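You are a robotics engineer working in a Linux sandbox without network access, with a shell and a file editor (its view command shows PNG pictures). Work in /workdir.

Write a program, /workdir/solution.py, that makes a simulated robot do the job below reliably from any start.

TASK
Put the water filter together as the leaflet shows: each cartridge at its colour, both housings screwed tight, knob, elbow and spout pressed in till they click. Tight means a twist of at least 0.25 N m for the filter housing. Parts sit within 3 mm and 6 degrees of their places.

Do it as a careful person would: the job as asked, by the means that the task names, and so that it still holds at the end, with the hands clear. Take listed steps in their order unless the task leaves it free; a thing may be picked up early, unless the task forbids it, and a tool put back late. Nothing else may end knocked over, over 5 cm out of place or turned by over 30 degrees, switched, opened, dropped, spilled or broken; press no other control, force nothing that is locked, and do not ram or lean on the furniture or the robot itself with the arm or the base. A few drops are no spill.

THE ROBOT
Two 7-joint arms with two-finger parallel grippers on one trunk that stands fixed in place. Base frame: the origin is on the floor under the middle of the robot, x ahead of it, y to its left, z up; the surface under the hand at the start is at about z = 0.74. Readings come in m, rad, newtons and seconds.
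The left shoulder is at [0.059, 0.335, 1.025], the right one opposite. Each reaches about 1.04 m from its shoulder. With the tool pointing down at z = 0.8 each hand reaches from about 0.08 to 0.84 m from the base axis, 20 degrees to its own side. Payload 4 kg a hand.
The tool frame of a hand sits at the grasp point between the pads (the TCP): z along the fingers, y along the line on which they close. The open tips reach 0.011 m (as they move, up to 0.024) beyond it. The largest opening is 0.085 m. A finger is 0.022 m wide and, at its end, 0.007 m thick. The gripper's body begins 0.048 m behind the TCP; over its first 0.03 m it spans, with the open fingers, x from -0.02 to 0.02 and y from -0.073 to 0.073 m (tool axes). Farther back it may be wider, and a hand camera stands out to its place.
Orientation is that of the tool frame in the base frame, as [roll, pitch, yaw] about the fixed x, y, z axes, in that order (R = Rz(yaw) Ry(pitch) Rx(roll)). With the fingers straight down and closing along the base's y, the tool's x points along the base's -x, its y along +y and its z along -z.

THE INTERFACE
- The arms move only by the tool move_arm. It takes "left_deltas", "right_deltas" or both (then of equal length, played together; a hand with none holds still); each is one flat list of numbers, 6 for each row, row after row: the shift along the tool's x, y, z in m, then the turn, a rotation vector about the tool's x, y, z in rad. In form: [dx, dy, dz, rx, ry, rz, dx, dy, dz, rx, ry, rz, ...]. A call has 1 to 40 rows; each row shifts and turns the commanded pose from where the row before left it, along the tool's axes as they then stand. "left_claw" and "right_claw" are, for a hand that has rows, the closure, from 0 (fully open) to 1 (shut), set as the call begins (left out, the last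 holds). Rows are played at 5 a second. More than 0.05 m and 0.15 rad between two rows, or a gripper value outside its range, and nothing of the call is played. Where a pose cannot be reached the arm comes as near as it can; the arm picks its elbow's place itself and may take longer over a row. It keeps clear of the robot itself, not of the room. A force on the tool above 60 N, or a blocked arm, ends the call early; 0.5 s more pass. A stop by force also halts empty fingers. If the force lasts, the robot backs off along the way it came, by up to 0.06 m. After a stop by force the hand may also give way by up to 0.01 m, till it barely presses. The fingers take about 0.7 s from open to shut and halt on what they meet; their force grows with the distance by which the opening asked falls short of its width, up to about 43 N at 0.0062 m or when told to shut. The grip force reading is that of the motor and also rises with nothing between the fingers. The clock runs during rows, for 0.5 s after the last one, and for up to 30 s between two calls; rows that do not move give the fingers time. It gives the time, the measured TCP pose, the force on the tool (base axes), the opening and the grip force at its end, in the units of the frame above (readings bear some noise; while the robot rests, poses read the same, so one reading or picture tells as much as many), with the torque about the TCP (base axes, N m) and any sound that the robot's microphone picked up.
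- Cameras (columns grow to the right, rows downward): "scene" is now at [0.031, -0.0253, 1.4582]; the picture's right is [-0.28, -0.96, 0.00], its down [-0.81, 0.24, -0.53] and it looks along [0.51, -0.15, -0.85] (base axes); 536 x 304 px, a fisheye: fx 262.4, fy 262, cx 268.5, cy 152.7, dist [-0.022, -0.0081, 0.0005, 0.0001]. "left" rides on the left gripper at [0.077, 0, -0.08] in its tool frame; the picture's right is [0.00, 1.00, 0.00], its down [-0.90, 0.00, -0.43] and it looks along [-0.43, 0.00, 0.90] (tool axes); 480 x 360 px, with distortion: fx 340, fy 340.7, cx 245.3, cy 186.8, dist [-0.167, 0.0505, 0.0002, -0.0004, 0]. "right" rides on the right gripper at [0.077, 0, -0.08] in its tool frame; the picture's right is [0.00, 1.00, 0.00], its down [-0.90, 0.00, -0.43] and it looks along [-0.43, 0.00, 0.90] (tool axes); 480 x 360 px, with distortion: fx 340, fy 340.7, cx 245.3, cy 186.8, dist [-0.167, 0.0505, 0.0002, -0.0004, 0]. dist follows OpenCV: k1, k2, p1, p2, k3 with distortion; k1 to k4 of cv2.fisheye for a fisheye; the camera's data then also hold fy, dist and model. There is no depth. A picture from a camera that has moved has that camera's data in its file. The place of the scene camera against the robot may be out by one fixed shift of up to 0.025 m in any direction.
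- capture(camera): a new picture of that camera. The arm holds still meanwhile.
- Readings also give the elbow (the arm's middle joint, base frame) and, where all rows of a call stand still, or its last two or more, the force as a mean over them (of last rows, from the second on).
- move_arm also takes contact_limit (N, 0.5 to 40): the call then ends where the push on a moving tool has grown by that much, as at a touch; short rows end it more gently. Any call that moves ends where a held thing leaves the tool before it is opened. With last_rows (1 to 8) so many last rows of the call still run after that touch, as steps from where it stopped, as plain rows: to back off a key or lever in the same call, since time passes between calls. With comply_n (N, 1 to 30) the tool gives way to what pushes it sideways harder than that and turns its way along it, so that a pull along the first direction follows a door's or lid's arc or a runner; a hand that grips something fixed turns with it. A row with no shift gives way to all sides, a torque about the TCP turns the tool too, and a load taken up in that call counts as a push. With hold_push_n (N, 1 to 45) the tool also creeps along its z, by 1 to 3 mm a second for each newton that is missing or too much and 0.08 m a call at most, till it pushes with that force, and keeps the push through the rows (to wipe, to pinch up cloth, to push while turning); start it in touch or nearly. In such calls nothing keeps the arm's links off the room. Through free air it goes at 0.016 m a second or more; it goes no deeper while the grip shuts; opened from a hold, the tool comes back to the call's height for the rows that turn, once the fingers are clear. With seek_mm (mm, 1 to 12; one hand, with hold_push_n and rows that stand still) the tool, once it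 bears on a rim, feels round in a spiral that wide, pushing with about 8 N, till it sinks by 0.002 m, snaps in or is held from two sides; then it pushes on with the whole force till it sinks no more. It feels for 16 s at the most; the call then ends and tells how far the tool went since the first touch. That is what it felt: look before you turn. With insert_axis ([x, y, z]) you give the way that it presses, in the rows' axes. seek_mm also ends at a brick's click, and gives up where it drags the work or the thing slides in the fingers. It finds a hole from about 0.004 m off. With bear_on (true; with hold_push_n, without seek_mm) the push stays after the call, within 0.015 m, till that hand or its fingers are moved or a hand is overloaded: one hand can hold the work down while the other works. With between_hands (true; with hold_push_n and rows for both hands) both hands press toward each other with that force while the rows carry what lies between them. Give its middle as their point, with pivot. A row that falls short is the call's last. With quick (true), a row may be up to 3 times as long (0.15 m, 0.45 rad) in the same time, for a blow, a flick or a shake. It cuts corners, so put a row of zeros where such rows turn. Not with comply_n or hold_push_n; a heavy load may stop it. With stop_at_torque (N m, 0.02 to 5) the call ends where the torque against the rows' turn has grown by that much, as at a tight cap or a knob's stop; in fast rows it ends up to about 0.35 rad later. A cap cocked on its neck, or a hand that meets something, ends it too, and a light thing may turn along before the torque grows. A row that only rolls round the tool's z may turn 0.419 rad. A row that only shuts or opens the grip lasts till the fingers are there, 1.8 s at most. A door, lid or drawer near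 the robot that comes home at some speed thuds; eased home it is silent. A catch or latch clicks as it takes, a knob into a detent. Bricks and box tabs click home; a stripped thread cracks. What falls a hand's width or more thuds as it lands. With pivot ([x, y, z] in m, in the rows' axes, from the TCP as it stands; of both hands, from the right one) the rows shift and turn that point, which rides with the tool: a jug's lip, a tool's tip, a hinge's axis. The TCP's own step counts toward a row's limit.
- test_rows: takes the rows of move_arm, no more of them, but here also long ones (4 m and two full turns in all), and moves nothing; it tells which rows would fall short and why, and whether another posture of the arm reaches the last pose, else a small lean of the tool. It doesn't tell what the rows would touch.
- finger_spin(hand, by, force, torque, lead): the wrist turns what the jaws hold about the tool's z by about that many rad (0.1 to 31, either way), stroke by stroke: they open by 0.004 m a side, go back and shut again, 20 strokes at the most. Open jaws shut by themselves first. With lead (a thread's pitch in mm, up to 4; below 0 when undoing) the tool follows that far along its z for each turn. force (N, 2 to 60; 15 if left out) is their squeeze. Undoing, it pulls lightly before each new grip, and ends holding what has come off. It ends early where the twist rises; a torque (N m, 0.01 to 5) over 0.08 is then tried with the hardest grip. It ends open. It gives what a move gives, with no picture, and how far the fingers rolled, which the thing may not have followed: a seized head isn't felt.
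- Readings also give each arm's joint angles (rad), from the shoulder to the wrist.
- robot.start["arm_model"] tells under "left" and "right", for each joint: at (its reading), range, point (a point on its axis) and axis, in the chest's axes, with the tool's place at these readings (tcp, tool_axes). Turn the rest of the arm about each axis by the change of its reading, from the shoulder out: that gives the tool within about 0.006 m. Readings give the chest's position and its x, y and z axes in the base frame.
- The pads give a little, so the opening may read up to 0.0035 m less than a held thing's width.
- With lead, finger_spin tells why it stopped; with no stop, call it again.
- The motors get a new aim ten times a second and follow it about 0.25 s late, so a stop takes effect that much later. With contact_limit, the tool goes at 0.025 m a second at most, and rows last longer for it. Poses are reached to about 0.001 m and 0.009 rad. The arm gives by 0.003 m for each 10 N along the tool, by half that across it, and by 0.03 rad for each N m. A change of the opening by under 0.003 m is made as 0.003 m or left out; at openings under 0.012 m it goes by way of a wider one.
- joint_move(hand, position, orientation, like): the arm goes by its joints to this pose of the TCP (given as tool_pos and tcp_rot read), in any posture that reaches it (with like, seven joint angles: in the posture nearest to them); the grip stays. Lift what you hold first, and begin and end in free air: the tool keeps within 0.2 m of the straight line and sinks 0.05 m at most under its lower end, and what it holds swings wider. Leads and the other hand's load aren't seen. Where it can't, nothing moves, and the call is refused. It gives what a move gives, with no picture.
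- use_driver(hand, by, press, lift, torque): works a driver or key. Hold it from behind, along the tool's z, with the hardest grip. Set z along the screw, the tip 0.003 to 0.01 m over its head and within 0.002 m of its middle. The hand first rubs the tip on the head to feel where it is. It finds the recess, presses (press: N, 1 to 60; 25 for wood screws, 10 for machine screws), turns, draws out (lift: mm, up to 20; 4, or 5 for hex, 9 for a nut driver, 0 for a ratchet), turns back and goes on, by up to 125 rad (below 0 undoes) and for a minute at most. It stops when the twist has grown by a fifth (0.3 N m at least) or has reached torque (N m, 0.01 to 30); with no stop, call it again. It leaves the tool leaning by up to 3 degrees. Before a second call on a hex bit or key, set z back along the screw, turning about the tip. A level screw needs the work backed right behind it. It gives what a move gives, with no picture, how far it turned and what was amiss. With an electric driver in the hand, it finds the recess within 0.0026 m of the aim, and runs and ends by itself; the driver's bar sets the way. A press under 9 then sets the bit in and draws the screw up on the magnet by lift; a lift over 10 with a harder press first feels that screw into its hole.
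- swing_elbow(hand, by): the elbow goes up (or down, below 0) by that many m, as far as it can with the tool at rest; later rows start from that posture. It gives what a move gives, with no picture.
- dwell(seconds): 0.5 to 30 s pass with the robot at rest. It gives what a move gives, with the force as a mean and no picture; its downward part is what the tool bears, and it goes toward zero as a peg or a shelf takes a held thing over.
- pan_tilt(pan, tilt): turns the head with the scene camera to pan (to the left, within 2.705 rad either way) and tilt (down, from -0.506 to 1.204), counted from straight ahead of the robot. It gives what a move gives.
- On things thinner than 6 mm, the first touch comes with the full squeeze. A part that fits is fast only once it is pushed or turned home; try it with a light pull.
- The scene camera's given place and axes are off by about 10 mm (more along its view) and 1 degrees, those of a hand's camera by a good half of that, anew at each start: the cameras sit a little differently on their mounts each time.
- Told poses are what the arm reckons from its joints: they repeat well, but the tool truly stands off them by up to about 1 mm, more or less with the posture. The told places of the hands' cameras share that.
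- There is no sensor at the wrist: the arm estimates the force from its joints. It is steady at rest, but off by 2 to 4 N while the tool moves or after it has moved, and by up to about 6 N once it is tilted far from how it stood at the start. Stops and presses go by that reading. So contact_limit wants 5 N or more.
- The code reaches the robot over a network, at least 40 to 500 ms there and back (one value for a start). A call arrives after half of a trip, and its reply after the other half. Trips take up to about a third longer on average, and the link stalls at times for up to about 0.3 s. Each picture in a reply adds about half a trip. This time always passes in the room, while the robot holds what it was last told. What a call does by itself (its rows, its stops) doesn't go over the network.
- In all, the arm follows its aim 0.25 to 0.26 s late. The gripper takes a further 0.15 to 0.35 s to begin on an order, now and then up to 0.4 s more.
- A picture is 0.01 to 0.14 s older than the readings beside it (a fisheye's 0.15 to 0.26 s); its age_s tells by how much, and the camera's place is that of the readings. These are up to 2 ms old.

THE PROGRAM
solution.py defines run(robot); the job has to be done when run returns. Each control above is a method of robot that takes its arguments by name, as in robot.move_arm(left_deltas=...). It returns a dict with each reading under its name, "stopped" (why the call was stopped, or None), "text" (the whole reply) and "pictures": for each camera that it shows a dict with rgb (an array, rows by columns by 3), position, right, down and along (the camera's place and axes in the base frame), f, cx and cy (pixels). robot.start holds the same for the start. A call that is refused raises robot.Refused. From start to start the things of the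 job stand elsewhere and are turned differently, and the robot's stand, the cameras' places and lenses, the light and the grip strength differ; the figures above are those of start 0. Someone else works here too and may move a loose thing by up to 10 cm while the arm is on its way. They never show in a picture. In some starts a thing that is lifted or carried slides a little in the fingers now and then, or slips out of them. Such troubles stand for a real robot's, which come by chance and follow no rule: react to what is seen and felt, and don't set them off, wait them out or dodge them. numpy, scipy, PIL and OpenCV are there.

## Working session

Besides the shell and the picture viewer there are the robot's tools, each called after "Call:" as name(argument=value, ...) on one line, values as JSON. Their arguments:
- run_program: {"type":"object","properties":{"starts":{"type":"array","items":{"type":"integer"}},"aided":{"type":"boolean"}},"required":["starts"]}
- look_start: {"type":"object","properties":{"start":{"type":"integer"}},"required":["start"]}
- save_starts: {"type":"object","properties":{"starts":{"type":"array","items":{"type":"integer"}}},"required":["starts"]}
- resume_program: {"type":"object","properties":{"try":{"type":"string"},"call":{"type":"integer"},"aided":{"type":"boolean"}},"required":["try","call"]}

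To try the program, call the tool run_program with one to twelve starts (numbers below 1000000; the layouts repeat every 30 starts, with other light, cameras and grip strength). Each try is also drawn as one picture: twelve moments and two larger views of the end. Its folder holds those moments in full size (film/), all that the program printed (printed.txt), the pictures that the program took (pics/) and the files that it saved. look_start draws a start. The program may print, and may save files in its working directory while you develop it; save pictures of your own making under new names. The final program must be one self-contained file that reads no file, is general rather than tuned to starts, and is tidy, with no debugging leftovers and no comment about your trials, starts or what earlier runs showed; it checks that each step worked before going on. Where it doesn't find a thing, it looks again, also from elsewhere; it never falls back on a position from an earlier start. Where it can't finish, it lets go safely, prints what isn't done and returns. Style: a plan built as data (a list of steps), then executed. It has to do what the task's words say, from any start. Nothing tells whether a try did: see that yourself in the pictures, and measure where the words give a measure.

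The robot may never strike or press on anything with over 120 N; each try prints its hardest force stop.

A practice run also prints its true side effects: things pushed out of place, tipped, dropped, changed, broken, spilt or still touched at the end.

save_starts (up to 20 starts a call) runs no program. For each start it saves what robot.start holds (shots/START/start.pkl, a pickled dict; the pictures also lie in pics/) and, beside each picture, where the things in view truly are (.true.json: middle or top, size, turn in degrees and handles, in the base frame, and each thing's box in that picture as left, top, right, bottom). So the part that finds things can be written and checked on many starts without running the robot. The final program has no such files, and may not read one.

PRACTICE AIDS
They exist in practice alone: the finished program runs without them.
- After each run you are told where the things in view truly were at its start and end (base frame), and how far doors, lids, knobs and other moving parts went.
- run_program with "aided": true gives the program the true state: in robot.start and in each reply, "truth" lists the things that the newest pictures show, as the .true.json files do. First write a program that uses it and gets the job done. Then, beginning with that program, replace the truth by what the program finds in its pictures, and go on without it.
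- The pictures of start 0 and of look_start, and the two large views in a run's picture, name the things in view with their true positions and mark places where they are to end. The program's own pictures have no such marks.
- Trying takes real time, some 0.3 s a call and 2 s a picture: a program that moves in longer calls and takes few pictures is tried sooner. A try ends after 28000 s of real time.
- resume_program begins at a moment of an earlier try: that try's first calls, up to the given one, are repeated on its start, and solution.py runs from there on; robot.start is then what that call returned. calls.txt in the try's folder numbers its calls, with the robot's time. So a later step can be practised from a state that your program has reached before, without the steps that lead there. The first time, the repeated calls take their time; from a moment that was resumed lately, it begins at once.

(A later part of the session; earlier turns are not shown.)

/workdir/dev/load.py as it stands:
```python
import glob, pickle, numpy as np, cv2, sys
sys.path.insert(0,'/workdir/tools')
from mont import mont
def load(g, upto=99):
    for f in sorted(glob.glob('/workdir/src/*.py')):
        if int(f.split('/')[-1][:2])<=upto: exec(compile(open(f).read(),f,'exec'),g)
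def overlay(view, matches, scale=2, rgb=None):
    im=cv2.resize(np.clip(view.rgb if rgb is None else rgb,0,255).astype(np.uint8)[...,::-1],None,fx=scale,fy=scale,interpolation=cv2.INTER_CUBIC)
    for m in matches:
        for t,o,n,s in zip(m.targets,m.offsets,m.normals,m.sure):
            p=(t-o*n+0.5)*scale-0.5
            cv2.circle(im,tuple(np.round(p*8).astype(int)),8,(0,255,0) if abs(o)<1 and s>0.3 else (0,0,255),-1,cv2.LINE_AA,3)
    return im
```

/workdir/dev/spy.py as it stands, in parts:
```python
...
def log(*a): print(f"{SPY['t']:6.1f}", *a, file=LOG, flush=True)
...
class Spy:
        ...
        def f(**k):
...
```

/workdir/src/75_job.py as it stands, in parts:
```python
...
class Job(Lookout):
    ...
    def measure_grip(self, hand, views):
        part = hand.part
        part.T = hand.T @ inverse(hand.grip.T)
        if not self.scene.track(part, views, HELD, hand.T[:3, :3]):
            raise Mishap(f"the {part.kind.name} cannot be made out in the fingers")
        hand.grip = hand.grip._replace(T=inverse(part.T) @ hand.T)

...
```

Call:
run_program(starts=[95,45,60,68,65,73,90], aided=true)

```text
start 95: the program ran to its end; ended at 330 s after 127 calls; force stops 0; side effects: none; picture: runs/017_start95/film.png
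truly, at the start (base frame, m): sealing ring middle [0.749, -0.315, 0.761], turned 90.0 degrees; pleated cartridge middle [0.619, -0.257, 0.798], turned 99.0 degrees; centring ring middle [0.535, -0.292, 0.756], turned -166.0 degrees; sealing ring middle [0.749, -0.23, 0.761], turned 90.0 degrees; resin cartridge middle [0.641, -0.318, 0.798], turned 162.0 degrees; centring ring middle [0.742, -0.027, 0.756], turned -60.0 degrees; filter housing middle [0.574, 0.115, 0.808], turned 90.0 degrees; filter housing middle [0.486, 0.229, 0.772], turned 45.0 degrees; swan neck spout middle [0.674, 0.15, 0.817], turned 90.0 degrees; inlet elbow middle [0.717, 0.12, 0.76], turned -120.0 degrees; valve knob middle [0.775, 0.205, 0.762], turned -31.0 degrees; water filter leaflet middle [0.396, -0.067, 0.873], turned 89.0 degrees; filter base middle [0.639, -0.06, 0.784], turned 90.0 degrees; teal t-shirt middle [0.543, -0.528, 0.776], its own corners (two of the hem, then the upper outer ends) [[0.539, -0.449, 0.745], [0.547, -0.521, 0.745], [0.445, -0.577, 0.745], [0.62, -0.473, 0.745]], the middle of its top edge [0.52, -0.612, 0.749], 21% lying open; filter parts board middle [0.659, -0.06, 0.754], turned 90.0 degrees; ironing tray middle [0.534, -0.525, 0.755], turned 180.0 degrees
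truly, at the end (base frame, m): sealing ring middle [0.624, -0.103, 0.786], turned 141.0 degrees; pleated cartridge middle [0.619, -0.257, 0.798], turned 99.0 degrees; centring ring middle [0.535, -0.292, 0.756], turned -166.0 degrees; sealing ring middle [0.625, -0.014, 0.786], turned 96.0 degrees; resin cartridge middle [0.641, -0.318, 0.798], turned 162.0 degrees; centring ring middle [0.742, -0.027, 0.756], turned -60.0 degrees; filter housing middle [0.574, 0.115, 0.808], turned 90.0 degrees; filter housing middle [0.486, 0.229, 0.772], turned 45.0 degrees; swan neck spout middle [0.675, 0.152, 0.816], turned 91.0 degrees; teal t-shirt middle [0.543, -0.528, 0.776], its own corners (two of the hem, then the upper outer ends) [[0.539, -0.449, 0.745], [0.547, -0.521, 0.745], [0.445, -0.577, 0.745], [0.62, -0.473, 0.745]], the middle of its top edge [0.52, -0.612, 0.749], 21% lying open; ironing tray middle [0.534, -0.525, 0.755], turned 180.0 degrees
sealing ring round the white boss: the sealing ring is not home
sealing ring round the orange boss: the sealing ring is not home
end 329.7 calls 127 pics 44 cpu 63

start 45: the program ran to its end; ended at 843 s after 347 calls; force stops 0; side effects: none; picture: runs/017_start45/film.png
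truly, at the start (base frame, m): sealing ring middle [0.749, -0.265, 0.761], turned 90.0 degrees; pleated cartridge middle [0.672, -0.213, 0.798], turned -88.0 degrees; centring ring middle [0.614, -0.195, 0.756], turned 6.0 degrees; sealing ring middle [0.749, -0.18, 0.761], turned 90.0 degrees; resin cartridge middle [0.689, -0.28, 0.798], turned -100.0 degrees; centring ring middle [0.872, -0.149, 0.744], turned 132.0 degrees; filter housing middle [0.574, 0.165, 0.808], turned 90.0 degrees; filter housing middle [0.586, 0.28, 0.776], turned -179.0 degrees; swan neck spout middle [0.674, 0.2, 0.817], turned 90.0 degrees; inlet elbow middle [0.831, 0.212, 0.748], turned -89.0 degrees; valve knob middle [0.734, 0.277, 0.762], turned 121.0 degrees; water filter leaflet middle [0.39, -0.025, 0.873], turned 89.0 degrees; teal t-shirt middle [0.543, -0.478, 0.776], its own corners (two of the hem, then the upper outer ends) [[0.539, -0.399, 0.745], [0.547, -0.471, 0.745], [0.445, -0.527, 0.745], [0.62, -0.423, 0.745]], the middle of its top edge [0.52, -0.562, 0.749], 21% lying open; ironing tray middle [0.534, -0.475, 0.755], turned 180.0 degrees; filter base middle [0.639, -0.01, 0.784], turned 90.0 degrees; filter parts board middle [0.659, -0.01, 0.754], turned 90.0 degrees
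truly, at the end (base frame, m): sealing ring middle [0.749, -0.265, 0.761], turned 90.0 degrees; pleated cartridge middle [0.59, -0.26, 0.851], turned 103.0 degrees; centring ring middle [0.59, -0.256, 0.891], turned 168.0 degrees; sealing ring middle [0.749, -0.18, 0.761], turned 90.0 degrees; resin cartridge middle [0.581, -0.349, 0.859], turned 77.0 degrees; centring ring middle [0.58, -0.345, 0.899], turned 31.0 degrees; filter housing middle [0.59, -0.26, 0.851], turned -81.0 degrees; filter housing middle [0.586, 0.281, 0.777], turned -179.0 degrees; swan neck spout middle [0.669, 0.203, 0.816], turned 99.0 degrees; inlet elbow middle [0.831, 0.212, 0.748], turned -89.0 degrees; valve knob middle [0.734, 0.277, 0.762], turned 121.0 degrees; teal t-shirt middle [0.547, -0.513, 0.775], its own corners (two of the hem, then the upper outer ends) [[0.539, -0.432, 0.745], [0.549, -0.506, 0.745], [0.451, -0.567, 0.745], [0.621, -0.453, 0.745]], the middle of its top edge [0.526, -0.6, 0.749], 21% lying open; ironing tray middle [0.537, -0.511, 0.755], turned -177.0 degrees; filter base middle [0.574, -0.309, 0.795], turned -96.0 degrees
housing screwed over the pleated cartridge: the filter housing is not home
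housing screwed over the pleated cartridge: the filter housing is not home
housing screwed over the pleated cartridge: the left arm was stopped: stopped (right hand): the arm was blocked; the commanded pose is now the measured one
housing screwed over the pleated cartridge: the base is not where it was
not done: housing screwed over the pleated cartridge
not done: housing screwed over the resin cartridge
end 842.4 calls 347 pics 79 cpu 113

start 60: the program ran to its end; ended at 782 s after 363 calls; force stops 0; side effects: none; picture: runs/017_start60/film.png
truly, at the start (base frame, m): sealing ring middle [0.551, 0.265, 0.761], turned -90.0 degrees; pleated cartridge middle [0.636, 0.18, 0.798], turned -90.0 degrees; centring ring middle [0.715, 0.182, 0.756], turned -145.0 degrees; sealing ring middle [0.551, 0.18, 0.761], turned -90.0 degrees; resin cartridge middle [0.7, 0.266, 0.798], turned 177.0 degrees; centring ring middle [0.47, 0.261, 0.744], turned 160.0 degrees; filter housing middle [0.765, -0.171, 0.777], turned 170.0 degrees; filter housing middle [0.736, -0.255, 0.777], turned -123.0 degrees; swan neck spout middle [0.626, -0.2, 0.817], turned -90.0 degrees; inlet elbow middle [0.571, -0.169, 0.76], turned 39.0 degrees; valve knob middle [0.489, -0.262, 0.756], turned -42.0 degrees; filter base middle [0.661, 0.01, 0.784], turned -90.0 degrees; filter parts board middle [0.641, 0.01, 0.754], turned -90.0 degrees
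truly, at the end (base frame, m): sealing ring middle [0.551, 0.265, 0.761], turned -90.0 degrees; pleated cartridge middle [0.542, 0.022, 0.844], turned -85.0 degrees; centring ring middle [0.539, -0.068, 0.884], turned -147.0 degrees; sealing ring middle [0.551, 0.18, 0.761], turned -90.0 degrees; resin cartridge middle [0.539, -0.068, 0.844], turned 166.0 degrees; centring ring middle [0.542, 0.022, 0.885], turned -102.0 degrees; filter housing middle [0.543, 0.022, 0.844], turned 125.0 degrees; filter housing middle [0.736, -0.255, 0.777], turned -123.0 degrees; swan neck spout middle [0.627, -0.202, 0.816], turned -83.0 degrees; inlet elbow middle [0.577, -0.179, 0.76], turned 62.0 degrees; valve knob middle [0.489, -0.262, 0.755], turned -42.0 degrees
housing screwed over the pleated cartridge: the filter housing is not home
housing screwed over the pleated cartridge: the filter housing is not home
housing screwed over the pleated cartridge: the base is not where it was
housing screwed over the pleated cartridge: the base is not where it was
not done: housing screwed over the pleated cartridge
not done: housing screwed over the resin cartridge
end 781.7 calls 363 pics 89 cpu 122

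start 68: the program ran to its end; ended at 1183 s after 487 calls; force stops 0; side effects: none; picture: runs/017_start68/film.png
truly, at the start (base frame, m): sealing ring middle [0.601, 0.215, 0.761], turned -90.0 degrees; pleated cartridge middle [0.731, 0.137, 0.798], turned -70.0 degrees; centring ring middle [0.8, 0.237, 0.756], turned -54.0 degrees; sealing ring middle [0.601, 0.13, 0.761], turned -90.0 degrees; resin cartridge middle [0.686, 0.215, 0.798], turned -90.0 degrees; centring ring middle [0.486, -0.11, 0.744], turned 101.0 degrees; filter housing middle [0.75, -0.217, 0.777], turned -114.0 degrees; filter housing middle [0.867, -0.327, 0.772], turned -88.0 degrees; swan neck spout middle [0.676, -0.25, 0.817], turned -90.0 degrees; inlet elbow middle [0.636, -0.226, 0.76], turned -71.0 degrees; valve knob middle [0.575, -0.265, 0.762], turned -1.0 degrees
truly, at the end (base frame, m): sealing ring middle [0.6, 0.215, 0.761], turned -90.0 degrees; pleated cartridge middle [0.48, 0.126, 0.832], turned -94.0 degrees; centring ring middle [0.479, 0.126, 0.872], turned -94.0 degrees; resin cartridge middle [0.467, 0.037, 0.832], turned -119.0 degrees; centring ring middle [0.467, 0.037, 0.873], turned 42.0 degrees; filter housing middle [0.48, 0.126, 0.832], turned 78.0 degrees; filter housing middle [0.467, 0.037, 0.833], turned -96.0 degrees; swan neck spout middle [0.68, -0.253, 0.816], turned -81.0 degrees; inlet elbow middle [0.635, -0.226, 0.76], turned -71.0 degrees; valve knob middle [0.574, -0.265, 0.762], turned -1.0 degrees
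pleated cartridge on the white boss: the pleated cartridge slipped out of the fingers
centring ring on the resin cartridge: the centring ring is not home
housing screwed over the resin cartridge: the filter housing is not home
housing screwed over the resin cartridge: the filter housing is not home
housing screwed over the resin cartridge: the left arm was stopped: stopped in row 5 (left hand): the arm was blocked; the commanded pose is now the measured one
housing screwed over the resin cartridge: the left arm was stopped: stopped (left hand): the arm was blocked; the commanded pose is now the measured one
hands clear: the left arm was stopped: stopped (left hand): the arm was blocked; the commanded pose is now the measured one
hands clear: the filter housing slipped out of the fingers
not done: housing screwed over the resin cartridge
end 1183.0 calls 487 pics 118 cpu 175

start 65: the program ran to its end; ended at 204 s after 64 calls; force stops 0; side effects: none; picture: runs/017_start65/film.png
truly, at the start (base frame, m): sealing ring middle [0.749, -0.315, 0.761], turned 90.0 degrees; pleated cartridge middle [0.619, -0.257, 0.798], turned 99.0 degrees; centring ring middle [0.535, -0.292, 0.756], turned -166.0 degrees; sealing ring middle [0.749, -0.23, 0.761], turned 90.0 degrees; resin cartridge middle [0.641, -0.318, 0.798], turned 162.0 degrees; centring ring middle [0.742, -0.027, 0.756], turned -60.0 degrees; filter housing middle [0.574, 0.115, 0.808], turned 90.0 degrees; filter housing middle [0.486, 0.229, 0.772], turned 45.0 degrees; swan neck spout middle [0.674, 0.15, 0.817], turned 90.0 degrees; inlet elbow middle [0.717, 0.12, 0.76], turned -120.0 degrees; valve knob middle [0.775, 0.205, 0.762], turned -31.0 degrees; teal t-shirt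 middle [0.543, -0.528, 0.776], its own corners (two of the hem, then the upper outer ends) [[0.539, -0.449, 0.745], [0.547, -0.521, 0.745], [0.445, -0.577, 0.745], [0.62, -0.473, 0.745]], the middle of its top edge [0.52, -0.612, 0.749], 21% lying open; ironing tray middle [0.534, -0.525, 0.755], turned 180.0 degrees; water filter leaflet middle [0.396, -0.067, 0.873], turned 89.0 degrees; filter base middle [0.639, -0.06, 0.784], turned 90.0 degrees; filter parts board middle [0.659, -0.06, 0.754], turned 90.0 degrees
truly, at the end (base frame, m): sealing ring middle [0.749, -0.315, 0.761], turned 90.0 degrees; pleated cartridge middle [0.619, -0.257, 0.798], turned 99.0 degrees; centring ring middle [0.535, -0.292, 0.756], turned -166.0 degrees; sealing ring middle [0.749, -0.23, 0.761], turned 90.0 degrees; resin cartridge middle [0.641, -0.318, 0.798], turned 162.0 degrees; centring ring middle [0.742, -0.027, 0.756], turned -60.0 degrees; filter housing middle [0.574, 0.115, 0.808], turned 90.0 degrees; filter housing middle [0.486, 0.229, 0.772], turned 45.0 degrees; swan neck spout middle [0.62, 0.066, 0.85], turned 89.0 degrees; inlet elbow middle [0.717, 0.12, 0.76], turned -120.0 degrees; valve knob middle [0.775, 0.205, 0.762], turned -31.0 degrees; teal t-shirt middle [0.543, -0.528, 0.776], its own corners (two of the hem, then the upper outer ends) [[0.539, -0.449, 0.745], [0.547, -0.521, 0.745], [0.445, -0.577, 0.745], [0.62, -0.473, 0.745]], the middle of its top edge [0.52, -0.612, 0.749], 21% lying open; ironing tray middle [0.534, -0.525, 0.755], turned 180.0 degrees
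end 203.8 calls 64 pics 24 cpu 44

start 73: the program ran to its end; ended at 290 s after 106 calls; force stops 0; side effects: none; picture: runs/017_start73/film.png
truly, at the start (base frame, m): sealing ring middle [0.749, -0.315, 0.761], turned 90.0 degrees; pleated cartridge middle [0.674, -0.249, 0.798], turned -151.0 degrees; centring ring middle [0.823, -0.392, 0.744], turned 103.0 degrees; sealing ring middle [0.749, -0.23, 0.761], turned 90.0 degrees; resin cartridge middle [0.616, -0.303, 0.798], turned -72.0 degrees; centring ring middle [0.557, -0.298, 0.756], turned -77.0 degrees; filter housing middle [0.574, 0.115, 0.808], turned 90.0 degrees; filter housing middle [0.532, 0.191, 0.776], turned 55.0 degrees; swan neck spout middle [0.674, 0.15, 0.817], turned 90.0 degrees; valve knob middle [0.723, 0.214, 0.762], turned 58.0 degrees; water filter leaflet middle [0.394, -0.06, 0.873], turned 90.0 degrees; filter base middle [0.639, -0.06, 0.784], turned 90.0 degrees
truly, at the end (base frame, m): pleated cartridge middle [0.674, -0.249, 0.798], turned -151.0 degrees; centring ring middle [0.823, -0.392, 0.744], turned 103.0 degrees; resin cartridge middle [0.616, -0.303, 0.798], turned -72.0 degrees; centring ring middle [0.557, -0.298, 0.756], turned -77.0 degrees; filter housing middle [0.574, 0.115, 0.808], turned 90.0 degrees; filter housing middle [0.532, 0.19, 0.776], turned 56.0 degrees; swan neck spout middle [0.62, 0.066, 0.85], turned 89.0 degrees; inlet elbow middle [0.825, 0.115, 0.748], turned 127.0 degrees; valve knob middle [0.723, 0.214, 0.762], turned 58.0 degrees; teal t-shirt middle [0.543, -0.528, 0.776], its own corners (two of the hem, then the upper outer ends) [[0.539, -0.449, 0.745], [0.547, -0.521, 0.745], [0.445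, -0.577, 0.745], [0.62, -0.473, 0.745]], the middle of its top edge [0.52, -0.612, 0.749], 21% lying open; ironing tray middle [0.534, -0.525, 0.755], turned 180.0 degrees
end 289.5 calls 106 pics 42 cpu 46

start 90: the program ran to its end; ended at 310 s after 122 calls; force stops 0; side effects: none; picture: runs/017_start90/film.png
truly, at the start (base frame, m): sealing ring middle [0.551, 0.265, 0.761], turned -90.0 degrees; pleated cartridge middle [0.636, 0.18, 0.798], turned -90.0 degrees; centring ring middle [0.715, 0.182, 0.756], turned -145.0 degrees; sealing ring middle [0.551, 0.18, 0.761], turned -90.0 degrees; resin cartridge middle [0.7, 0.266, 0.798], turned 177.0 degrees; centring ring middle [0.47, 0.261, 0.744], turned 160.0 degrees; filter housing middle [0.765, -0.171, 0.777], turned 170.0 degrees; filter housing middle [0.736, -0.255, 0.777], turned -123.0 degrees; swan neck spout middle [0.626, -0.2, 0.817], turned -90.0 degrees; inlet elbow middle [0.571, -0.169, 0.76], turned 39.0 degrees; valve knob middle [0.489, -0.262, 0.756], turned -42.0 degrees; filter base middle [0.661, 0.01, 0.784], turned -90.0 degrees; filter parts board middle [0.641, 0.01, 0.754], turned -90.0 degrees; teal t-shirt middle [0.756, 0.478, 0.776], its own corners (two of the hem, then the upper outer ends) [[0.761, 0.399, 0.745], [0.753, 0.471, 0.745], [0.855, 0.528, 0.745], [0.68, 0.424, 0.745]], the middle of its top edge [0.779, 0.562, 0.749], 21% lying open; ironing tray middle [0.766, 0.475, 0.755], turned 0.0 degrees
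truly, at the end (base frame, m): sealing ring middle [0.551, 0.265, 0.761], turned -90.0 degrees; pleated cartridge middle [0.636, 0.18, 0.798], turned -90.0 degrees; centring ring middle [0.715, 0.182, 0.756], turned -145.0 degrees; sealing ring middle [0.551, 0.18, 0.761], turned -90.0 degrees; resin cartridge middle [0.7, 0.266, 0.798], turned 177.0 degrees; centring ring middle [0.47, 0.261, 0.744], turned 160.0 degrees; filter housing middle [0.765, -0.171, 0.777], turned 170.0 degrees; filter housing middle [0.736, -0.255, 0.777], turned -123.0 degrees; swan neck spout middle [0.681, -0.116, 0.85], turned -90.0 degrees; inlet elbow middle [0.571, -0.169, 0.76], turned 39.0 degrees; valve knob middle [0.489, -0.262, 0.756], turned -42.0 degrees
end 309.8 calls 122 pics 46 cpu 54
```

```bash
cd /workdir; grep -n "====" runs/017_start60/log.txt | cut -c1-110; awk '/screw_tight/ && $1<560' runs/017_start60/log.txt | grep -v " pic " | sed -e 's/ true.*//' -e 's/[a-z_]*\/\([a-z_]*\/[a-z_]*\)/\1/' -e 's/move_ //' -e 's/stop_at_torque=0.50/ST/' -e 's/screw_tight\///' -e 's/  */ /g'| grep -v "jaws" | cut -c1-135 | head -48
```

```text
79: 164.1 ==== done: pleated cartridge on the white boss (cpu 45)
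126: 208.9 ==== done: resin cartridge on the orange boss (cpu 57)
175: 278.2 ==== done: centring ring on the pleated cartridge (cpu 69)
225: 342.1 ==== done: centring ring on the resin cartridge (cpu 81)
374: 586.9 ==== housing screwed over the pleated cartridge: the filter housing is not home (cpu 105)
453: 697.2 ==== housing screwed over the pleated cartridge: the filter housing is not home (cpu 110)
477: 737.0 ==== housing screwed over the pleated cartridge: the base is not where it was (cpu 115)
489: 755.9 ==== housing screwed over the pleated cartridge: the base is not where it was (cpu 119)
500: 781.7 ==== not done: housing screwed over the pleated cartridge (cpu 122)
501: 781.7 ==== not done: housing screwed over the resin cartridge (cpu 122)
 425.0 # 185 reach_over/travel/swing L joint | p -226.9 -18.7 290.1 | F -0.2 -7.0 1.6 | M 0.65 -0.28 0.03 | w 60.0 g0 
 429.1 # 186 reach_over/travel/swing L joint | p -44.2 11.0 212.8 | F -0.1 -2.4 -0.3 | M 0.33 -0.18 0.13 | w 60.0 g0 
 429.1 follow filter base reach_over/look_at_seat/track_base [77] share 0.78 n 213 moved -0.8 1.5 -0.0 0.0deg ERR 0.0 0.0 0.6 tilt 0.0/
 433.4 # 188 feel/play L 14 contact_limit=8.00 | p -45.2 10.5 152.7 | F 0.1 -5.4 1.1 | M 0.81 -0.22 0.22 | w 60.0 g0 
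 435.3 # 189 shut L 1 left_claw=1.00 | p -44.9 10.9 153.8 | F -1.1 -8.0 1.7 | M 0.85 -0.48 0.16 | w 48.3 g43 
 439.1 # 190 play L 16 ST | p -46.9 12.8 152.9 | F 3.5 -5.7 2.0 | M 0.44 -0.16 0.03 | w 48.3 g43 
 445.4 # 192 play L 17 | p -44.7 9.7 152.0 | F -0.3 -4.2 -0.1 | M 0.69 -0.23 0.01 | w 60.3 g0 
 447.1 # 193 shut L 1 left_claw=1.00 | p -44.4 9.6 152.0 | F 0.3 -3.6 0.5 | M 0.62 -0.11 -0.03 | w 48.9 g43 
 452.3 # 194 play L 17 ST | p -47.9 13.0 151.5 | F -1.9 -2.1 -0.2 | M 0.66 -0.26 0.07 | w 48.9 g43 
 457.5 # 196 play L 17 | p -44.4 10.0 153.1 | F -0.7 -4.4 0.9 | M 0.78 -0.12 0.15 | w 60.9 g0 
 459.6 # 197 shut L 1 left_claw=1.00 | p -44.5 9.8 153.2 | F -1.1 -4.4 0.9 | M 0.79 -0.19 0.14 | w 48.9 g43 
 463.4 # 198 play L 16 ST | p -47.7 13.0 152.4 | F -0.9 -1.9 3.5 | M 0.57 -0.32 0.02 | w 48.9 g43 
 468.8 # 200 play L 17 | p -44.5 10.1 154.6 | F -1.0 -4.4 0.1 | M 0.60 -0.17 0.10 | w 60.3 g0 
 470.5 # 201 shut L 1 left_claw=1.00 | p -44.5 9.7 154.5 | F -1.5 -4.9 0.0 | M 0.70 -0.27 0.11 | w 48.0 g43 
 474.3 # 202 play L 16 ST | p -47.7 13.3 153.9 | F -2.6 -2.7 5.2 | M 0.54 -0.29 0.23 | w 48.0 g44 
 480.1 # 204 play L 17 | p -43.7 9.9 150.4 | F -0.9 -2.3 0.6 | M 0.33 -0.22 0.05 | w 60.9 g0 
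 481.9 # 205 shut L 1 left_claw=1.00 | p -44.1 9.8 150.9 | F -1.0 -0.7 -1.0 | M 0.49 -0.31 0.03 | w 48.9 g43 
 486.1 # 206 play L 16 ST | p -47.4 13.3 150.5 | F -1.2 -0.9 -1.4 | M 0.85 -0.17 0.08 | w 48.9 g44 
 491.3 # 208 play L 17 | p -45.0 10.0 153.2 | F -0.2 -4.2 0.3 | M 0.66 -0.21 0.15 | w 60.9 g0 
 493.2 # 209 shut L 1 left_claw=1.00 | p -44.3 10.0 153.7 | F 0.2 -6.6 1.6 | M 0.62 -0.10 0.15 | w 48.9 g44 
 497.0 # 210 play L 16 ST | p -47.5 13.1 153.0 | F -1.3 -7.0 2.9 | M 0.51 -0.65 0.10 | w 48.9 g43 
 502.7 # 212 play L 17 | p -43.9 10.5 154.3 | F -1.7 -4.2 -0.7 | M 0.54 -0.33 0.15 | w 60.9 g0 
 504.8 # 213 shut L 1 left_claw=1.00 | p -44.5 10.4 154.4 | F -0.5 -3.8 1.0 | M 0.51 -0.15 0.19 | w 47.7 g44 
 508.6 # 214 play L 16 ST | p -46.9 12.9 153.7 | F -0.4 -4.3 5.8 | M 0.90 -0.11 0.04 | w 47.7 g44 
 514.2 # 216 play L 17 | p -43.3 10.3 150.5 | F -0.6 -4.0 -0.8 | M 0.72 -0.31 0.08 | w 60.9 g0 
 516.0 # 217 shut L 1 left_claw=1.00 | p -44.3 10.1 150.9 | F -1.7 -4.1 -0.8 | M 0.78 -0.55 0.06 | w 48.9 g43 
 519.9 # 218 play L 16 ST | p -47.2 13.4 150.5 | F -2.0 -1.4 2.5 | M 0.70 -0.53 0.17 | w 48.9 g43 
 525.1 # 220 play L 17 | p -44.3 9.8 154.0 | F -0.1 -5.2 1.2 | M 0.81 -0.14 0.08 | w 60.9 g0 
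 526.9 # 221 shut L 1 left_claw=1.00 | p -44.1 9.6 153.8 | F -0.3 -4.4 1.7 | M 0.72 -0.16 0.05 | w 48.9 g43 
 531.4 # 222 play L 16 ST | p -47.1 13.1 153.2 | F 0.4 -5.5 1.3 | M 0.62 0.06 -0.36 | w 48.9 g43 STOP stopped in row 16 (left hand): th
 536.4 # 224 play L 16 | p -44.2 9.9 153.5 | F -0.5 -3.6 1.7 | M 0.45 -0.19 0.15 | w 60.9 g0 
 538.2 # 225 shut L 1 left_claw=1.00 | p -44.1 9.9 153.6 | F -0.8 -3.9 1.4 | M 0.44 -0.25 0.14 | w 48.3 g44 
 539.1 # 226 play L 16 ST | p -44.6 11.1 153.6 | F 3.1 -3.7 -0.5 | M 0.42 -0.11 0.01 | w 48.9 g44 STOP stopped in row 2 (left hand): th
 540.9 # 228 play L 1 | p -43.3 11.2 152.5 | F 0.0 -4.4 0.3 | M 0.58 -0.15 0.15 | w 60.3 g0 
 542.7 # 229 shut L 1 left_claw=1.00 | p -44.5 11.1 152.5 | F 0.0 -3.1 1.6 | M 0.41 -0.16 0.12 | w 48.9 g44 
 543.7 # 230 play L 16 ST | p -44.6 10.7 152.5 | F -3.4 -4.5 2.4 | M 0.59 -0.33 -0.15 | w 48.9 g43 STOP stopped in row 2 (left hand): t
 545.7 # 232 play L 1 | p -44.9 10.9 153.8 | F 0.7 -5.7 -1.7 | M 0.75 -0.04 0.15 | w 60.9 g0 
 547.6 # 233 shut L 1 left_claw=1.00 | p -44.4 10.8 153.8 | F 0.4 -5.8 -1.6 | M 0.73 -0.09 0.13 | w 48.9 g43 
 548.6 # 234 play L 16 ST | p -44.9 12.0 154.0 | F 1.5 -4.3 0.6 | M 0.62 -0.25 -0.09 | w 48.9 g44 STOP stopped in row 3 (left hand): th
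 550.9 # 236 play L 2 | p -44.1 11.0 152.8 | F 0.6 -4.2 1.4 | M 0.70 -0.07 0.21 | w 60.9 g0 
 552.8 # 237 shut L 1 left_claw=1.00 | p -44.5 10.8 152.8 | F 0.2 -5.8 0.7 | M 0.91 -0.17 0.24 | w 48.9 g43 
 553.9 # 238 play L 16 ST | p -44.5 10.7 152.8 | F -0.9 -5.5 0.6 | M 0.85 -0.21 -0.07 | w 48.9 g44 STOP stopped in row 3 (left hand): t
 556.1 # 240 play L 2 | p -45.1 10.8 152.2 | F -0.6 -4.5 -0.7 | M 0.62 -0.27 0.21 | w 60.9 g0 
 558.0 # 241 shut L 1 left_claw=1.00 | p -44.4 10.9 153.4 | F -0.2 -3.8 -1.4 | M 0.52 -0.26 0.14 | w 48.9 g44 
 559.0 # 242 play L 16 ST | p -44.7 11.1 153.2 | F -0.6 -2.4 0.8 | M 0.41 -0.15 -0.19 | w 48.9 g44 STOP stopped in row 3 (left hand): t
```

```bash
cd /workdir && f(){ awk -v a=$2 -v b=$3 '$1>=a && $1<=b' runs/017_start$1/log.txt | grep -v " pic " | grep -E "$4" | sed -e 's/ true.*//' -e 's/[a-z_]*\/\([a-z_]*\/[a-z_]*\)/\1/' -e 's/move_ //' -e 's/stop_at_torque=0.50/ST/' -e 's/screw_tight\///' -e 's/  */ /g' -e 's/STOP stopped in//' | cut -c1-${5:-125}; }; f 60 560 700 "stop_at|follow|===="; grep -m1 -o "stopped in row 16.*" runs/017_start60/calls.txt | cut -c1-400; grep -n "^ *222\b" runs/017_start60/calls.txt | cut -c1-600; echo; f 45 0 900 "stop_at|====" | tail -n +5 | cut -c1-110 | head -40
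```

```text
 564.1 # 246 play L 16 ST | p -44.9 11.9 153.6 | F 3.1 -5.9 1.8 | M 0.72 -0.03 -0.12 | w 48.9 g43  row 3 (left hand): the tor
 569.3 # 250 play L 16 ST | p -44.9 12.0 153.6 | F 2.6 -4.2 2.2 | M 0.72 0.01 -0.18 | w 48.9 g44  row 3 (left hand): the torq
 586.9 follow filter base look_at_seat/track_base [78] share 0.79 n 207 moved 0.3 -0.1 -0.0 0.1deg ERR 0.2 -0.3 0.6 tilt 0.0/
 586.9 follow filter base look_at_seat/track_base [79] share 0.75 n 241 moved 1.3 -0.4 0.0 0.1deg ERR 1.2 -0.6 0.6 tilt 0.0/0
 586.9 follow filter housing inspect/track [78, 79] share 0.65 n 228 moved 0.7 0.6 -4.5 0.5deg ERR 0.5 0.3 1.7 tilt 0.6/0
 586.9 follow filter housing inspect/track [78, 79] share 0.64 n 227 moved 0.5 0.7 2.3 0.6deg ERR 0.5 0.4 1.8 tilt 0.6/0
 586.9 ==== housing screwed over the pleated cartridge: the filter housing is not home (cpu 105)
 597.0 follow filter base reach_over/look_at_seat/track_base [80] share 0.78 n 230 moved -0.4 0.1 -0.0 0.0deg ERR -0.3 -0.3 0
 604.2 # 265 play L 16 ST | p -45.9 14.6 149.9 | F 2.6 -5.1 3.2 | M 0.43 -0.03 -0.31 | w 48.0 g42  row 3 (left hand): the tor
 609.2 # 269 play L 16 ST | p -45.5 13.5 149.0 | F 3.2 -5.9 3.3 | M 0.77 -0.18 -0.26 | w 48.3 g42  row 2 (left hand): the tor
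 614.4 # 273 play L 16 ST | p -46.1 15.0 148.1 | F 4.3 -5.1 2.2 | M 0.66 -0.25 -0.35 | w 48.0 g40  row 3 (left hand): the tor
 620.0 # 277 play L 16 ST | p -45.6 13.2 148.2 | F 1.8 -5.8 0.2 | M 0.73 -0.17 -0.06 | w 48.0 g42  row 3 (left hand): the tor
 625.1 # 281 play L 16 ST | p -45.9 14.4 148.3 | F 4.5 -5.8 0.8 | M 0.74 -0.26 -0.23 | w 47.7 g40  row 2 (left hand): the tor
 630.9 # 285 play L 17 ST | p -44.7 11.4 149.0 | F 1.4 -4.1 1.6 | M 0.51 -0.31 -0.18 | w 48.0 g41  row 3 (left hand): the tor
 635.9 # 289 play L 16 ST | p -44.9 12.0 148.4 | F -1.3 -4.0 0.1 | M 0.67 0.02 -0.23 | w 48.0 g41  row 2 (left hand): the tor
 641.1 # 293 play L 16 ST | p -45.5 13.1 148.0 | F 1.4 -6.1 0.6 | M 0.81 -0.18 -0.19 | w 48.0 g42  row 3 (left hand): the tor
 646.2 # 297 play L 16 ST | p -45.8 13.7 147.8 | F 2.5 -4.7 -0.3 | M 0.85 -0.25 -0.26 | w 48.0 g40  row 2 (left hand): the to
 651.4 # 301 play L 16 ST | p -45.1 12.1 148.2 | F 2.1 -4.2 -0.8 | M 0.76 -0.23 -0.21 | w 48.0 g42  row 3 (left hand): the to
 656.8 # 305 play L 16 ST | p -45.5 13.3 148.5 | F 2.1 -5.2 -0.6 | M 0.61 0.07 -0.21 | w 48.0 g40  row 2 (left hand): the tor
 661.9 # 309 play L 16 ST | p -46.1 14.6 148.3 | F 1.3 -3.8 -0.7 | M 0.45 -0.33 -0.28 | w 48.0 g41  row 3 (left hand): the to
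 667.2 # 313 play L 16 ST | p -44.5 11.5 148.4 | F -1.1 -4.4 1.5 | M 0.85 0.00 -0.27 | w 48.0 g41  row 2 (left hand): the tor
 672.4 # 317 play L 16 ST | p -46.3 14.7 148.4 | F 1.9 -7.9 -0.8 | M 0.80 -0.44 -0.11 | w 48.0 g42  row 3 (left hand): the to
 677.8 # 321 play L 17 ST | p -44.9 11.8 147.6 | F 1.4 -6.8 -0.1 | M 1.05 -0.22 -0.08 | w 48.9 g43  row 3 (left hand): the to
 683.0 # 325 play L 16 ST | p -44.6 11.4 148.6 | F -2.6 -3.4 1.6 | M 0.55 -0.29 -0.28 | w 48.0 g41  row 2 (left hand): the to
 697.2 follow filter base look_at_seat/track_base [81] share 0.83 n 236 moved 1.6 0.5 -0.0 0.1deg ERR -0.2 -0.3 0.6 tilt 0.0/
 697.2 follow filter base look_at_seat/track_base [82] share 0.74 n 221 moved 2.7 0.4 0.0 0.0deg ERR 0.9 -0.4 0.6 tilt 0.0/0 
 697.2 follow filter housing inspect/track [81, 82] share 0.67 n 249 moved -0.1 -0.2 -1.5 0.1deg ERR -0.0 0.1 0.3 tilt 0.6/0
 697.2 follow filter housing inspect/track [81, 82] share 0.67 n 250 moved 0.4 0.5 0.7 0.7deg ERR 0.0 0.1 0.3 tilt 0.6/0
 697.2 ==== housing screwed over the pleated cartridge: the filter housing is not home (cpu 110)
222:222 532.6 s move_arm

 468.7 # 176 play R 16 ST | p -45.0 11.3 152.9 | F 2.8 -1.8 6.4 | M 0.01 0.28 -0.18 | w 47.9 g47 
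 480.7 # 180 play R 16 ST | p -45.1 11.2 150.9 | F 3.6 -1.4 3.4 | M -0.10 0.38 -0.12 | w 48.8 g46 
 492.9 # 184 play R 16 ST | p -44.0 11.0 152.8 | F 2.3 -1.1 4.6 | M -0.17 0.26 -0.13 | w 48.5 g47 
 504.8 # 188 play R 16 ST | p -44.5 11.2 149.9 | F 3.1 -1.0 1.9 | M 0.02 0.16 -0.18 | w 48.5 g46 
 517.2 # 192 play R 16 ST | p -43.9 11.2 153.0 | F 3.1 -1.9 4.7 | M 0.04 0.33 -0.26 | w 48.8 g46 
 529.5 # 196 play R 16 ST | p -44.1 11.4 149.9 | F 4.2 -2.4 0.9 | M 0.08 0.23 -0.15 | w 48.5 g46 
 541.7 # 200 play R 16 ST | p -43.8 11.4 153.3 | F 2.6 -1.5 5.6 | M 0.04 0.30 -0.26 | w 48.5 g46 
 553.9 # 204 play R 16 ST | p -43.9 11.4 150.1 | F 3.4 -0.5 0.5 | M -0.09 0.29 -0.13 | w 48.8 g46 
 567.9 # 208 play R 16 ST | p -44.8 11.7 152.3 | F 2.0 2.9 1.4 | M -0.05 0.28 -0.50 | w 48.5 g46  row 16 (righ
 576.3 # 212 play R 16 ST | p -45.0 11.5 153.3 | F 1.6 0.9 0.7 | M 0.10 0.23 -0.66 | w 48.8 g45  row 3 (right 
 582.4 # 216 play R 16 ST | p -45.2 12.8 152.9 | F -0.1 0.9 2.1 | M 0.08 -0.08 -0.40 | w 48.8 g47  row 3 (righ
 588.2 # 220 play R 16 ST | p -45.1 11.9 152.5 | F 0.9 0.8 1.9 | M 0.25 0.04 -0.34 | w 48.8 g47  row 2 (right 
 594.1 # 224 play R 16 ST | p -45.1 12.0 152.5 | F 0.8 1.1 2.4 | M 0.16 0.20 -0.59 | w 48.8 g46  row 3 (right 
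 600.2 # 228 play R 16 ST | p -45.0 11.0 152.7 | F 2.1 2.3 1.2 | M -0.05 -0.05 -0.46 | w 48.8 g47  row 3 (righ
 606.0 # 232 play R 16 ST | p -45.2 11.4 152.4 | F -1.6 0.4 1.3 | M 0.27 -0.11 -0.54 | w 48.8 g47  row 3 (righ
 612.3 # 236 play R 16 ST | p -44.9 10.8 153.0 | F 3.0 0.3 1.8 | M 0.19 0.17 -0.39 | w 48.8 g47  row 3 (right 
 620.7 ==== housing screwed over the pleated cartridge: the filter housing is not home (cpu 101)
 639.5 # 249 play R 16 ST | p -45.7 10.9 148.2 | F 0.8 -1.2 1.4 | M 0.33 0.23 -0.29 | w 48.8 g47  row 3 (right
 645.5 # 253 play R 16 ST | p -45.8 10.9 148.2 | F 1.2 -0.5 1.1 | M -0.01 0.13 -0.53 | w 48.8 g47  row 3 (righ
 651.7 # 257 play R 16 ST | p -45.7 11.5 148.6 | F 1.4 0.6 1.0 | M -0.03 0.21 -0.47 | w 48.8 g47  row 3 (right
 657.6 # 261 play R 16 ST | p -45.6 12.0 148.5 | F 0.9 0.5 2.0 | M 0.13 0.23 -0.48 | w 48.8 g47  row 3 (right 
 663.6 # 265 play R 16 ST | p -45.5 11.8 148.2 | F -0.7 -1.3 1.7 | M 0.12 0.13 -0.61 | w 48.8 g47  row 3 (righ
 669.4 # 269 play R 16 ST | p -45.5 11.3 148.7 | F 3.0 -0.9 0.6 | M 0.35 0.34 -0.41 | w 48.8 g47  row 3 (right
 675.2 # 273 play R 16 ST | p -45.8 11.9 148.4 | F -0.7 0.8 1.9 | M 0.01 0.13 -0.60 | w 48.8 g47  row 3 (right
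 681.4 # 277 play R 16 ST | p -45.5 10.5 148.9 | F 3.6 1.1 1.1 | M -0.15 0.25 -0.49 | w 48.8 g46  row 3 (right
 687.9 # 281 play R 16 ST | p -45.7 11.6 149.0 | F -0.1 -0.5 1.2 | M 0.15 0.06 -0.59 | w 48.8 g47  row 3 (righ
 693.9 # 285 play R 16 ST | p -45.7 12.1 148.0 | F 0.0 -0.9 1.0 | M 0.27 0.15 -0.51 | w 48.8 g46  row 3 (right
 699.9 # 289 play R 16 ST | p -45.4 10.5 148.7 | F 3.8 0.8 1.6 | M -0.01 0.18 -0.39 | w 48.8 g46  row 2 (right
 705.4 # 293 play R 16 ST | p -45.6 12.5 147.6 | F -2.0 -0.6 2.0 | M -0.23 0.00 -0.49 | w 48.8 g47  row 2 (rig
 711.4 # 297 play R 16 ST | p -45.5 11.4 148.3 | F 0.5 -0.1 1.2 | M 0.01 0.18 -0.47 | w 48.8 g46  row 3 (right
 717.3 # 301 play R 16 ST | p -45.3 10.7 148.7 | F 3.2 0.7 1.0 | M 0.00 0.11 -0.43 | w 48.8 g47  row 3 (right 
 723.2 # 305 play R 16 ST | p -45.4 11.2 148.1 | F -1.0 -0.3 1.8 | M 0.19 0.12 -0.43 | w 48.8 g46  row 3 (righ
 729.2 # 309 play R 16 ST | p -45.3 10.5 148.8 | F 2.3 0.2 1.3 | M 0.08 0.24 -0.35 | w 48.8 g47  row 3 (right 
 748.5 ==== housing screwed over the pleated cartridge: the filter housing is not home (cpu 105)
 792.5 ==== housing screwed over the pleated cartridge: the left arm was stopped: stopped (right hand): the ar
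 808.7 ==== housing screwed over the pleated cartridge: the base is not where it was (cpu 112)
 842.4 ==== not done: housing screwed over the pleated cartridge (cpu 113)
 842.4 ==== not done: housing screwed over the resin cartridge (cpu 113)
```

```bash
cd /workdir && cat > dev/f.sh <<'E'
#!/bin/sh
# f.sh run:start t0 t1 pattern [width]
d=$(ls -d /workdir/runs/*${1%%:*}_start${1##*:})
awk -v a=$2 -v b=$3 '$1>=a && $1<=b' $d/log.txt | grep -v " pic " | grep -E "${4:-.}" | grep -v "${NOT:-follow filter base}" | sed -e 's/ true.*//' -e 's/ (cpu.*//' -e 's/[a-z_\/]*\/\([a-z_]*\/[a-z_]*\)/\1/' -e 's/move_ //' -e 's/stop_at_torque=0.50/ST/' -e 's/contact_limit=/c/' -e 's/\.00 / /' -e 's/STOP stopped in row \([0-9]*\).*/STOP \1/' -e "${M:-s/ | M [^|]*|/ |/}" -e 's/  */ /g' -e 's/follow //' -e 's/measure_grip.track/mg/' -e 's/\/track//' -e 's/\/play//' | cut -c1-${5:-140}
E
chmod +x dev/f.sh; dev/f.sh 017:95 0 999 "inspect|slip_down/feel|====" | uniq -w 30; echo; dev/f.sh 017:68 0 560 "====|inspect|lower|seek|HEARD|find pleated|centring ring line" | uniq -w 30
```

```text
 176.1 sealing ring inspect [23, 24] share 0.88 n 213 moved 1.8 3.1 -5.6 22.4deg ERR -0.5 -0.7 -0.6 tilt 22.5/23
 191.3 # 62 feel R 11 c8 | p -62.1 23.6 92.1 | F 1.1 0.0 -1.4 | w 0.0 g37 
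 194.3 # 63 feel R 11 c18 | p -64.0 24.2 84.7 | F -0.9 0.4 13.7 | w 0.0 g37 
 203.6 sealing ring inspect [26, 27] share 0.96 n 217 moved -3.7 -6.1 -0.9 43.9deg ERR 0.8 -0.7 -0.5 tilt 20.9/21
 203.6 ==== sealing ring round the white boss: the sealing ring is not home
 218.9 # 76 feel R 12 c8 | p -28.2 -2.1 92.7 | F 1.0 0.7 -0.9 | w 0.0 g38 
 221.9 # 77 feel R 11 c18 | p -24.7 -4.2 82.2 | F 0.4 -2.2 8.9 | w 0.0 g38 
 228.5 sealing ring inspect [29, 30] share 1 n 127 moved 1.8 2.8 -9.6 20.1deg ERR -1.3 -2.3 -1.6 tilt 1.3/0
 228.5 ==== done: sealing ring round the white boss
 267.9 sealing ring inspect [37, 38] share 0.90 n 171 moved -0.4 -2.6 -8.0 17.3deg ERR 0.3 -1.3 -0.5 tilt 16.9/16
 284.4 # 108 feel R 11 c8 | p 51.4 -7.7 91.0 | F 0.1 1.2 -1.8 | w 0.0 g38 
 287.4 # 109 feel R 11 c18 | p 52.9 -11.3 82.2 | F -3.4 -2.8 10.1 | w 0.0 g38 
 297.5 sealing ring inspect [40, 41] share 0.90 n 172 moved -0.4 2.2 0.6 18.6deg ERR 0.3 -0.1 -0.3 tilt 15.4/16
 297.5 ==== sealing ring round the orange boss: the sealing ring is not home
 311.4 # 119 feel R 12 c8 | p 25.6 2.5 90.3 | F 0.6 0.2 -1.3 | w 0.0 g38 
 314.3 # 120 feel R 10 c18 | p 26.1 -0.1 84.2 | F -3.6 1.9 10.7 | w 0.0 g37 
 320.3 sealing ring inspect [43, 44] share 0.98 n 126 moved 0.1 -1.5 -7.7 14.6deg ERR 0.6 -0.5 -0.5 tilt 0.8/0
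 320.3 ==== done: sealing ring round the orange boss

 118.3 find pleated cartridge 16 rating 0.62 ERR -0.1 1.1 0.3 tilt 0.0/0
 164.4 ==== pleated cartridge on the white boss: the pleated cartridge slipped out of the fingers
 189.4 find pleated cartridge 3 rating 0.48 ERR -0.5 1.2 0.2 tilt 0.1/0
 228.8 # 72 feel L 6 c8 | p -42.7 8.7 134.9 | F 0.7 1.6 -1.2 | w 33.7 g50 
 231.4 pleated cartridge inspect [30, 31] share 0.75 n 178 moved 0.4 0.2 0.6 0.1deg ERR -1.1 1.6 1.1 tilt 0.3/0
 231.4 ==== done: pleated cartridge on the white boss
 278.3 # 96 feel L 6 c8 | p 48.3 5.7 128.9 | F -1.5 -1.7 0.0 | w 33.7 g50 
 281.0 resin cartridge inspect [38, 39] share 1 n 195 moved 0.2 -0.1 0.1 0.6deg ERR -1.1 1.0 0.8 tilt 0.3/0
 281.0 ==== done: resin cartridge on the orange boss
 325.5 # 119 feel L 4 c8 | p -42.5 7.0 170.5 | F -0.8 0.8 -4.0 | w 40.9 g48 STOP 4
 343.1 # 120 lower/seek L 6 hold_push_n=9 seek_mm=3.50 | p -45.5 5.9 164.7 | F 0.6 -0.1 5.4 | w 40.9 g47 
 344.0 # 121 feel L 1 c8 | p -44.3 6.9 164.5 | F 0.1 -2.3 7.9 | w 40.9 g47 
 348.9 centring ring inspect [46, 47] share 0.92 n 121 moved -0.6 -1.0 0.3 2.4deg ERR -0.0 2.1 1.4 tilt 1.6/0
 348.9 ==== done: centring ring on the pleated cartridge
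 403.9 # 148 feel R 4 c8 | p 48.4 12.1 171.8 | F -0.8 0.3 0.3 | w 41.3 g50 STOP 4
 421.2 # 149 lower/seek R 6 hold_push_n=9 seek_mm=3.50 | p 48.1 11.8 168.9 | F -0.3 -0.9 8.0 | w 41.3 g50 
 422.8 # 150 feel R 2 c8 | p 48.1 10.5 168.3 | F -1.6 -0.2 0.8 | w 41.3 g50 STOP 2
 425.7 centring ring inspect [56, 57] share 0.87 n 107 moved 1.8 0.5 -0.8 0.9deg ERR 0.6 2.8 -0.3 tilt 0.8/1
 425.7 ==== centring ring on the resin cartridge: the centring ring is not home
 478.2 # 181 feel R 5 c8 | p 51.2 12.6 180.8 | F -1.0 0.0 0.6 | w 40.9 g49 STOP 3
 487.2 # 182 lower/seek R 6 hold_push_n=9 seek_mm=3.50 | p 49.9 10.1 162.4 | F -1.6 -0.3 0.8 | w 40.9 g49 STOP 6
 488.2 # 183 feel R 1 c8 | p 50.7 11.3 161.9 | F -1.4 -1.1 5.0 | w 40.9 g49 
 492.3 centring ring inspect [70, 71] share 0.92 n 116 moved -0.4 -1.6 0.8 1.8deg ERR 0.7 2.1 0.3 tilt 2.0/2
 492.3 ==== done: centring ring on the resin cartridge
 551.7 # 209 feel R 19 c8 | p -41.5 9.1 113.1 | F 2.1 0.6 -1.5 | w 48.8 g49 
```

```bash
cd /workdir && NOT=zzz dev/f.sh 017:68 305 426 "line_up|lower" | sed -e 's/look_at_seat.track_base//' | cut -c1-120; python3 dev/rl.py 017:68 centring 45 base 44 base 45 centring 55 base 54 base 55
```

```text
 316.5 filter base look_at_seat_base [42] share 0.91 n 288 moved 0.3 -0.2 0.0 0.0deg ERR -0.9 1.3 0.4 tilt 0.0/0 yaw -0.
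 316.5 filter base look_at_seat_base [43] share 0.90 n 180 moved 2.8 -1.6 -0.0 0.3deg ERR 1.6 -0.0 0.4 tilt 0.0/0 yaw 0.
 316.5 centring ring mg [42, 43] share 0.92 n 94 moved -0.2 0.6 1.4 2.3deg ERR -0.2 1.2 0.8 tilt 2.5/2
 321.3 # 116 feel L 8 c8 | p -43.0 6.7 177.8 | F -0.9 -0.6 -3.0 | w 40.9 g48 
 321.3 filter base look_at_seat_base [44] share 0.94 n 316 moved 1.0 0.5 0.0 0.1deg ERR -0.7 1.6 0.4 tilt 0.0/0 yaw -0.1
 321.3 filter base look_at_seat_base [45] share 0.90 n 171 moved 3.1 -1.3 0.0 0.3deg ERR 1.4 -0.2 0.4 tilt 0.0/0 yaw 0.2
 321.3 centring ring mg [44, 45] share 0.95 n 101 moved -0.1 0.7 -0.7 2.7deg ERR 0.7 2.0 0.4 tilt 0.2/0
 325.5 # 119 feel L 4 c8 | p -42.5 7.0 170.5 | F -0.8 0.8 -4.0 | w 40.9 g48 STOP 4
 343.1 # 120 lower/seek L 6 hold_push_n=9 seek_mm=3.50 | p -45.5 5.9 164.7 | F 0.6 -0.1 5.4 | w 40.9 g47 
 344.0 # 121 feel L 1 c8 | p -44.3 6.9 164.5 | F 0.1 -2.3 7.9 | w 40.9 g47 
 391.0 filter base look_at_seat_base [50] share 0.95 n 197 moved 0.8 -0.9 0.0 0.0deg ERR -0.3 0.9 0.4 tilt 0.0/0 yaw -0.
 391.0 filter base look_at_seat_base [51] share 0.92 n 244 moved 1.5 0.9 0.0 0.1deg ERR 0.4 2.8 0.4 tilt 0.0/0 yaw 0.0
 391.0 centring ring mg [50, 51] share 0.72 n 69 moved -1.3 -1.4 -0.1 1.8deg ERR -0.3 1.4 0.7 tilt 1.7/0
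 395.9 # 142 feel R 8 c8 | p 49.3 11.1 178.0 | F 0.0 -0.2 0.7 | w 41.3 g50 
 395.9 filter base look_at_seat_base [52] share 0.79 n 215 moved -0.3 0.1 0.0 0.1deg ERR -0.4 0.6 0.4 tilt 0.0/0 yaw -0.
 395.9 filter base look_at_seat_base [53] share 0.91 n 232 moved 0.6 2.1 0.0 0.0deg ERR 0.4 2.7 0.4 tilt 0.0/0 yaw 0.0
 395.9 centring ring mg [52, 53] share 0.78 n 68 moved -0.5 -0.8 1.1 0.7deg ERR -0.6 -0.3 0.7 tilt 0.4/1
 399.5 # 145 feel R 1 c8 | p 48.3 12.4 178.4 | F 0.8 0.6 0.0 | w 41.3 g50 
 399.5 filter base look_at_seat_base [54] share 0.80 n 213 moved 0.0 0.3 0.0 0.1deg ERR -0.2 0.6 0.4 tilt 0.0/0 yaw -0.1
 399.5 filter base look_at_seat_base [55] share 0.91 n 232 moved 0.6 2.6 0.0 0.0deg ERR 0.4 2.8 0.4 tilt 0.0/0 yaw 0.0
 399.5 centring ring mg [54, 55] share 0.80 n 70 moved -0.1 -0.1 -0.6 1.9deg ERR -0.4 0.4 0.3 tilt 0.8/1
 403.9 # 148 feel R 4 c8 | p 48.4 12.1 171.8 | F -0.8 0.3 0.3 | w 41.3 g50 STOP 4
 421.2 # 149 lower/seek R 6 hold_push_n=9 seek_mm=3.50 | p 48.1 11.8 168.9 | F -0.3 -0.9 8.0 | w 41.3 g50 
 422.8 # 150 feel R 2 c8 | p 48.1 10.5 168.3 | F -1.6 -0.2 0.8 | w 41.3 g50 STOP 2
```

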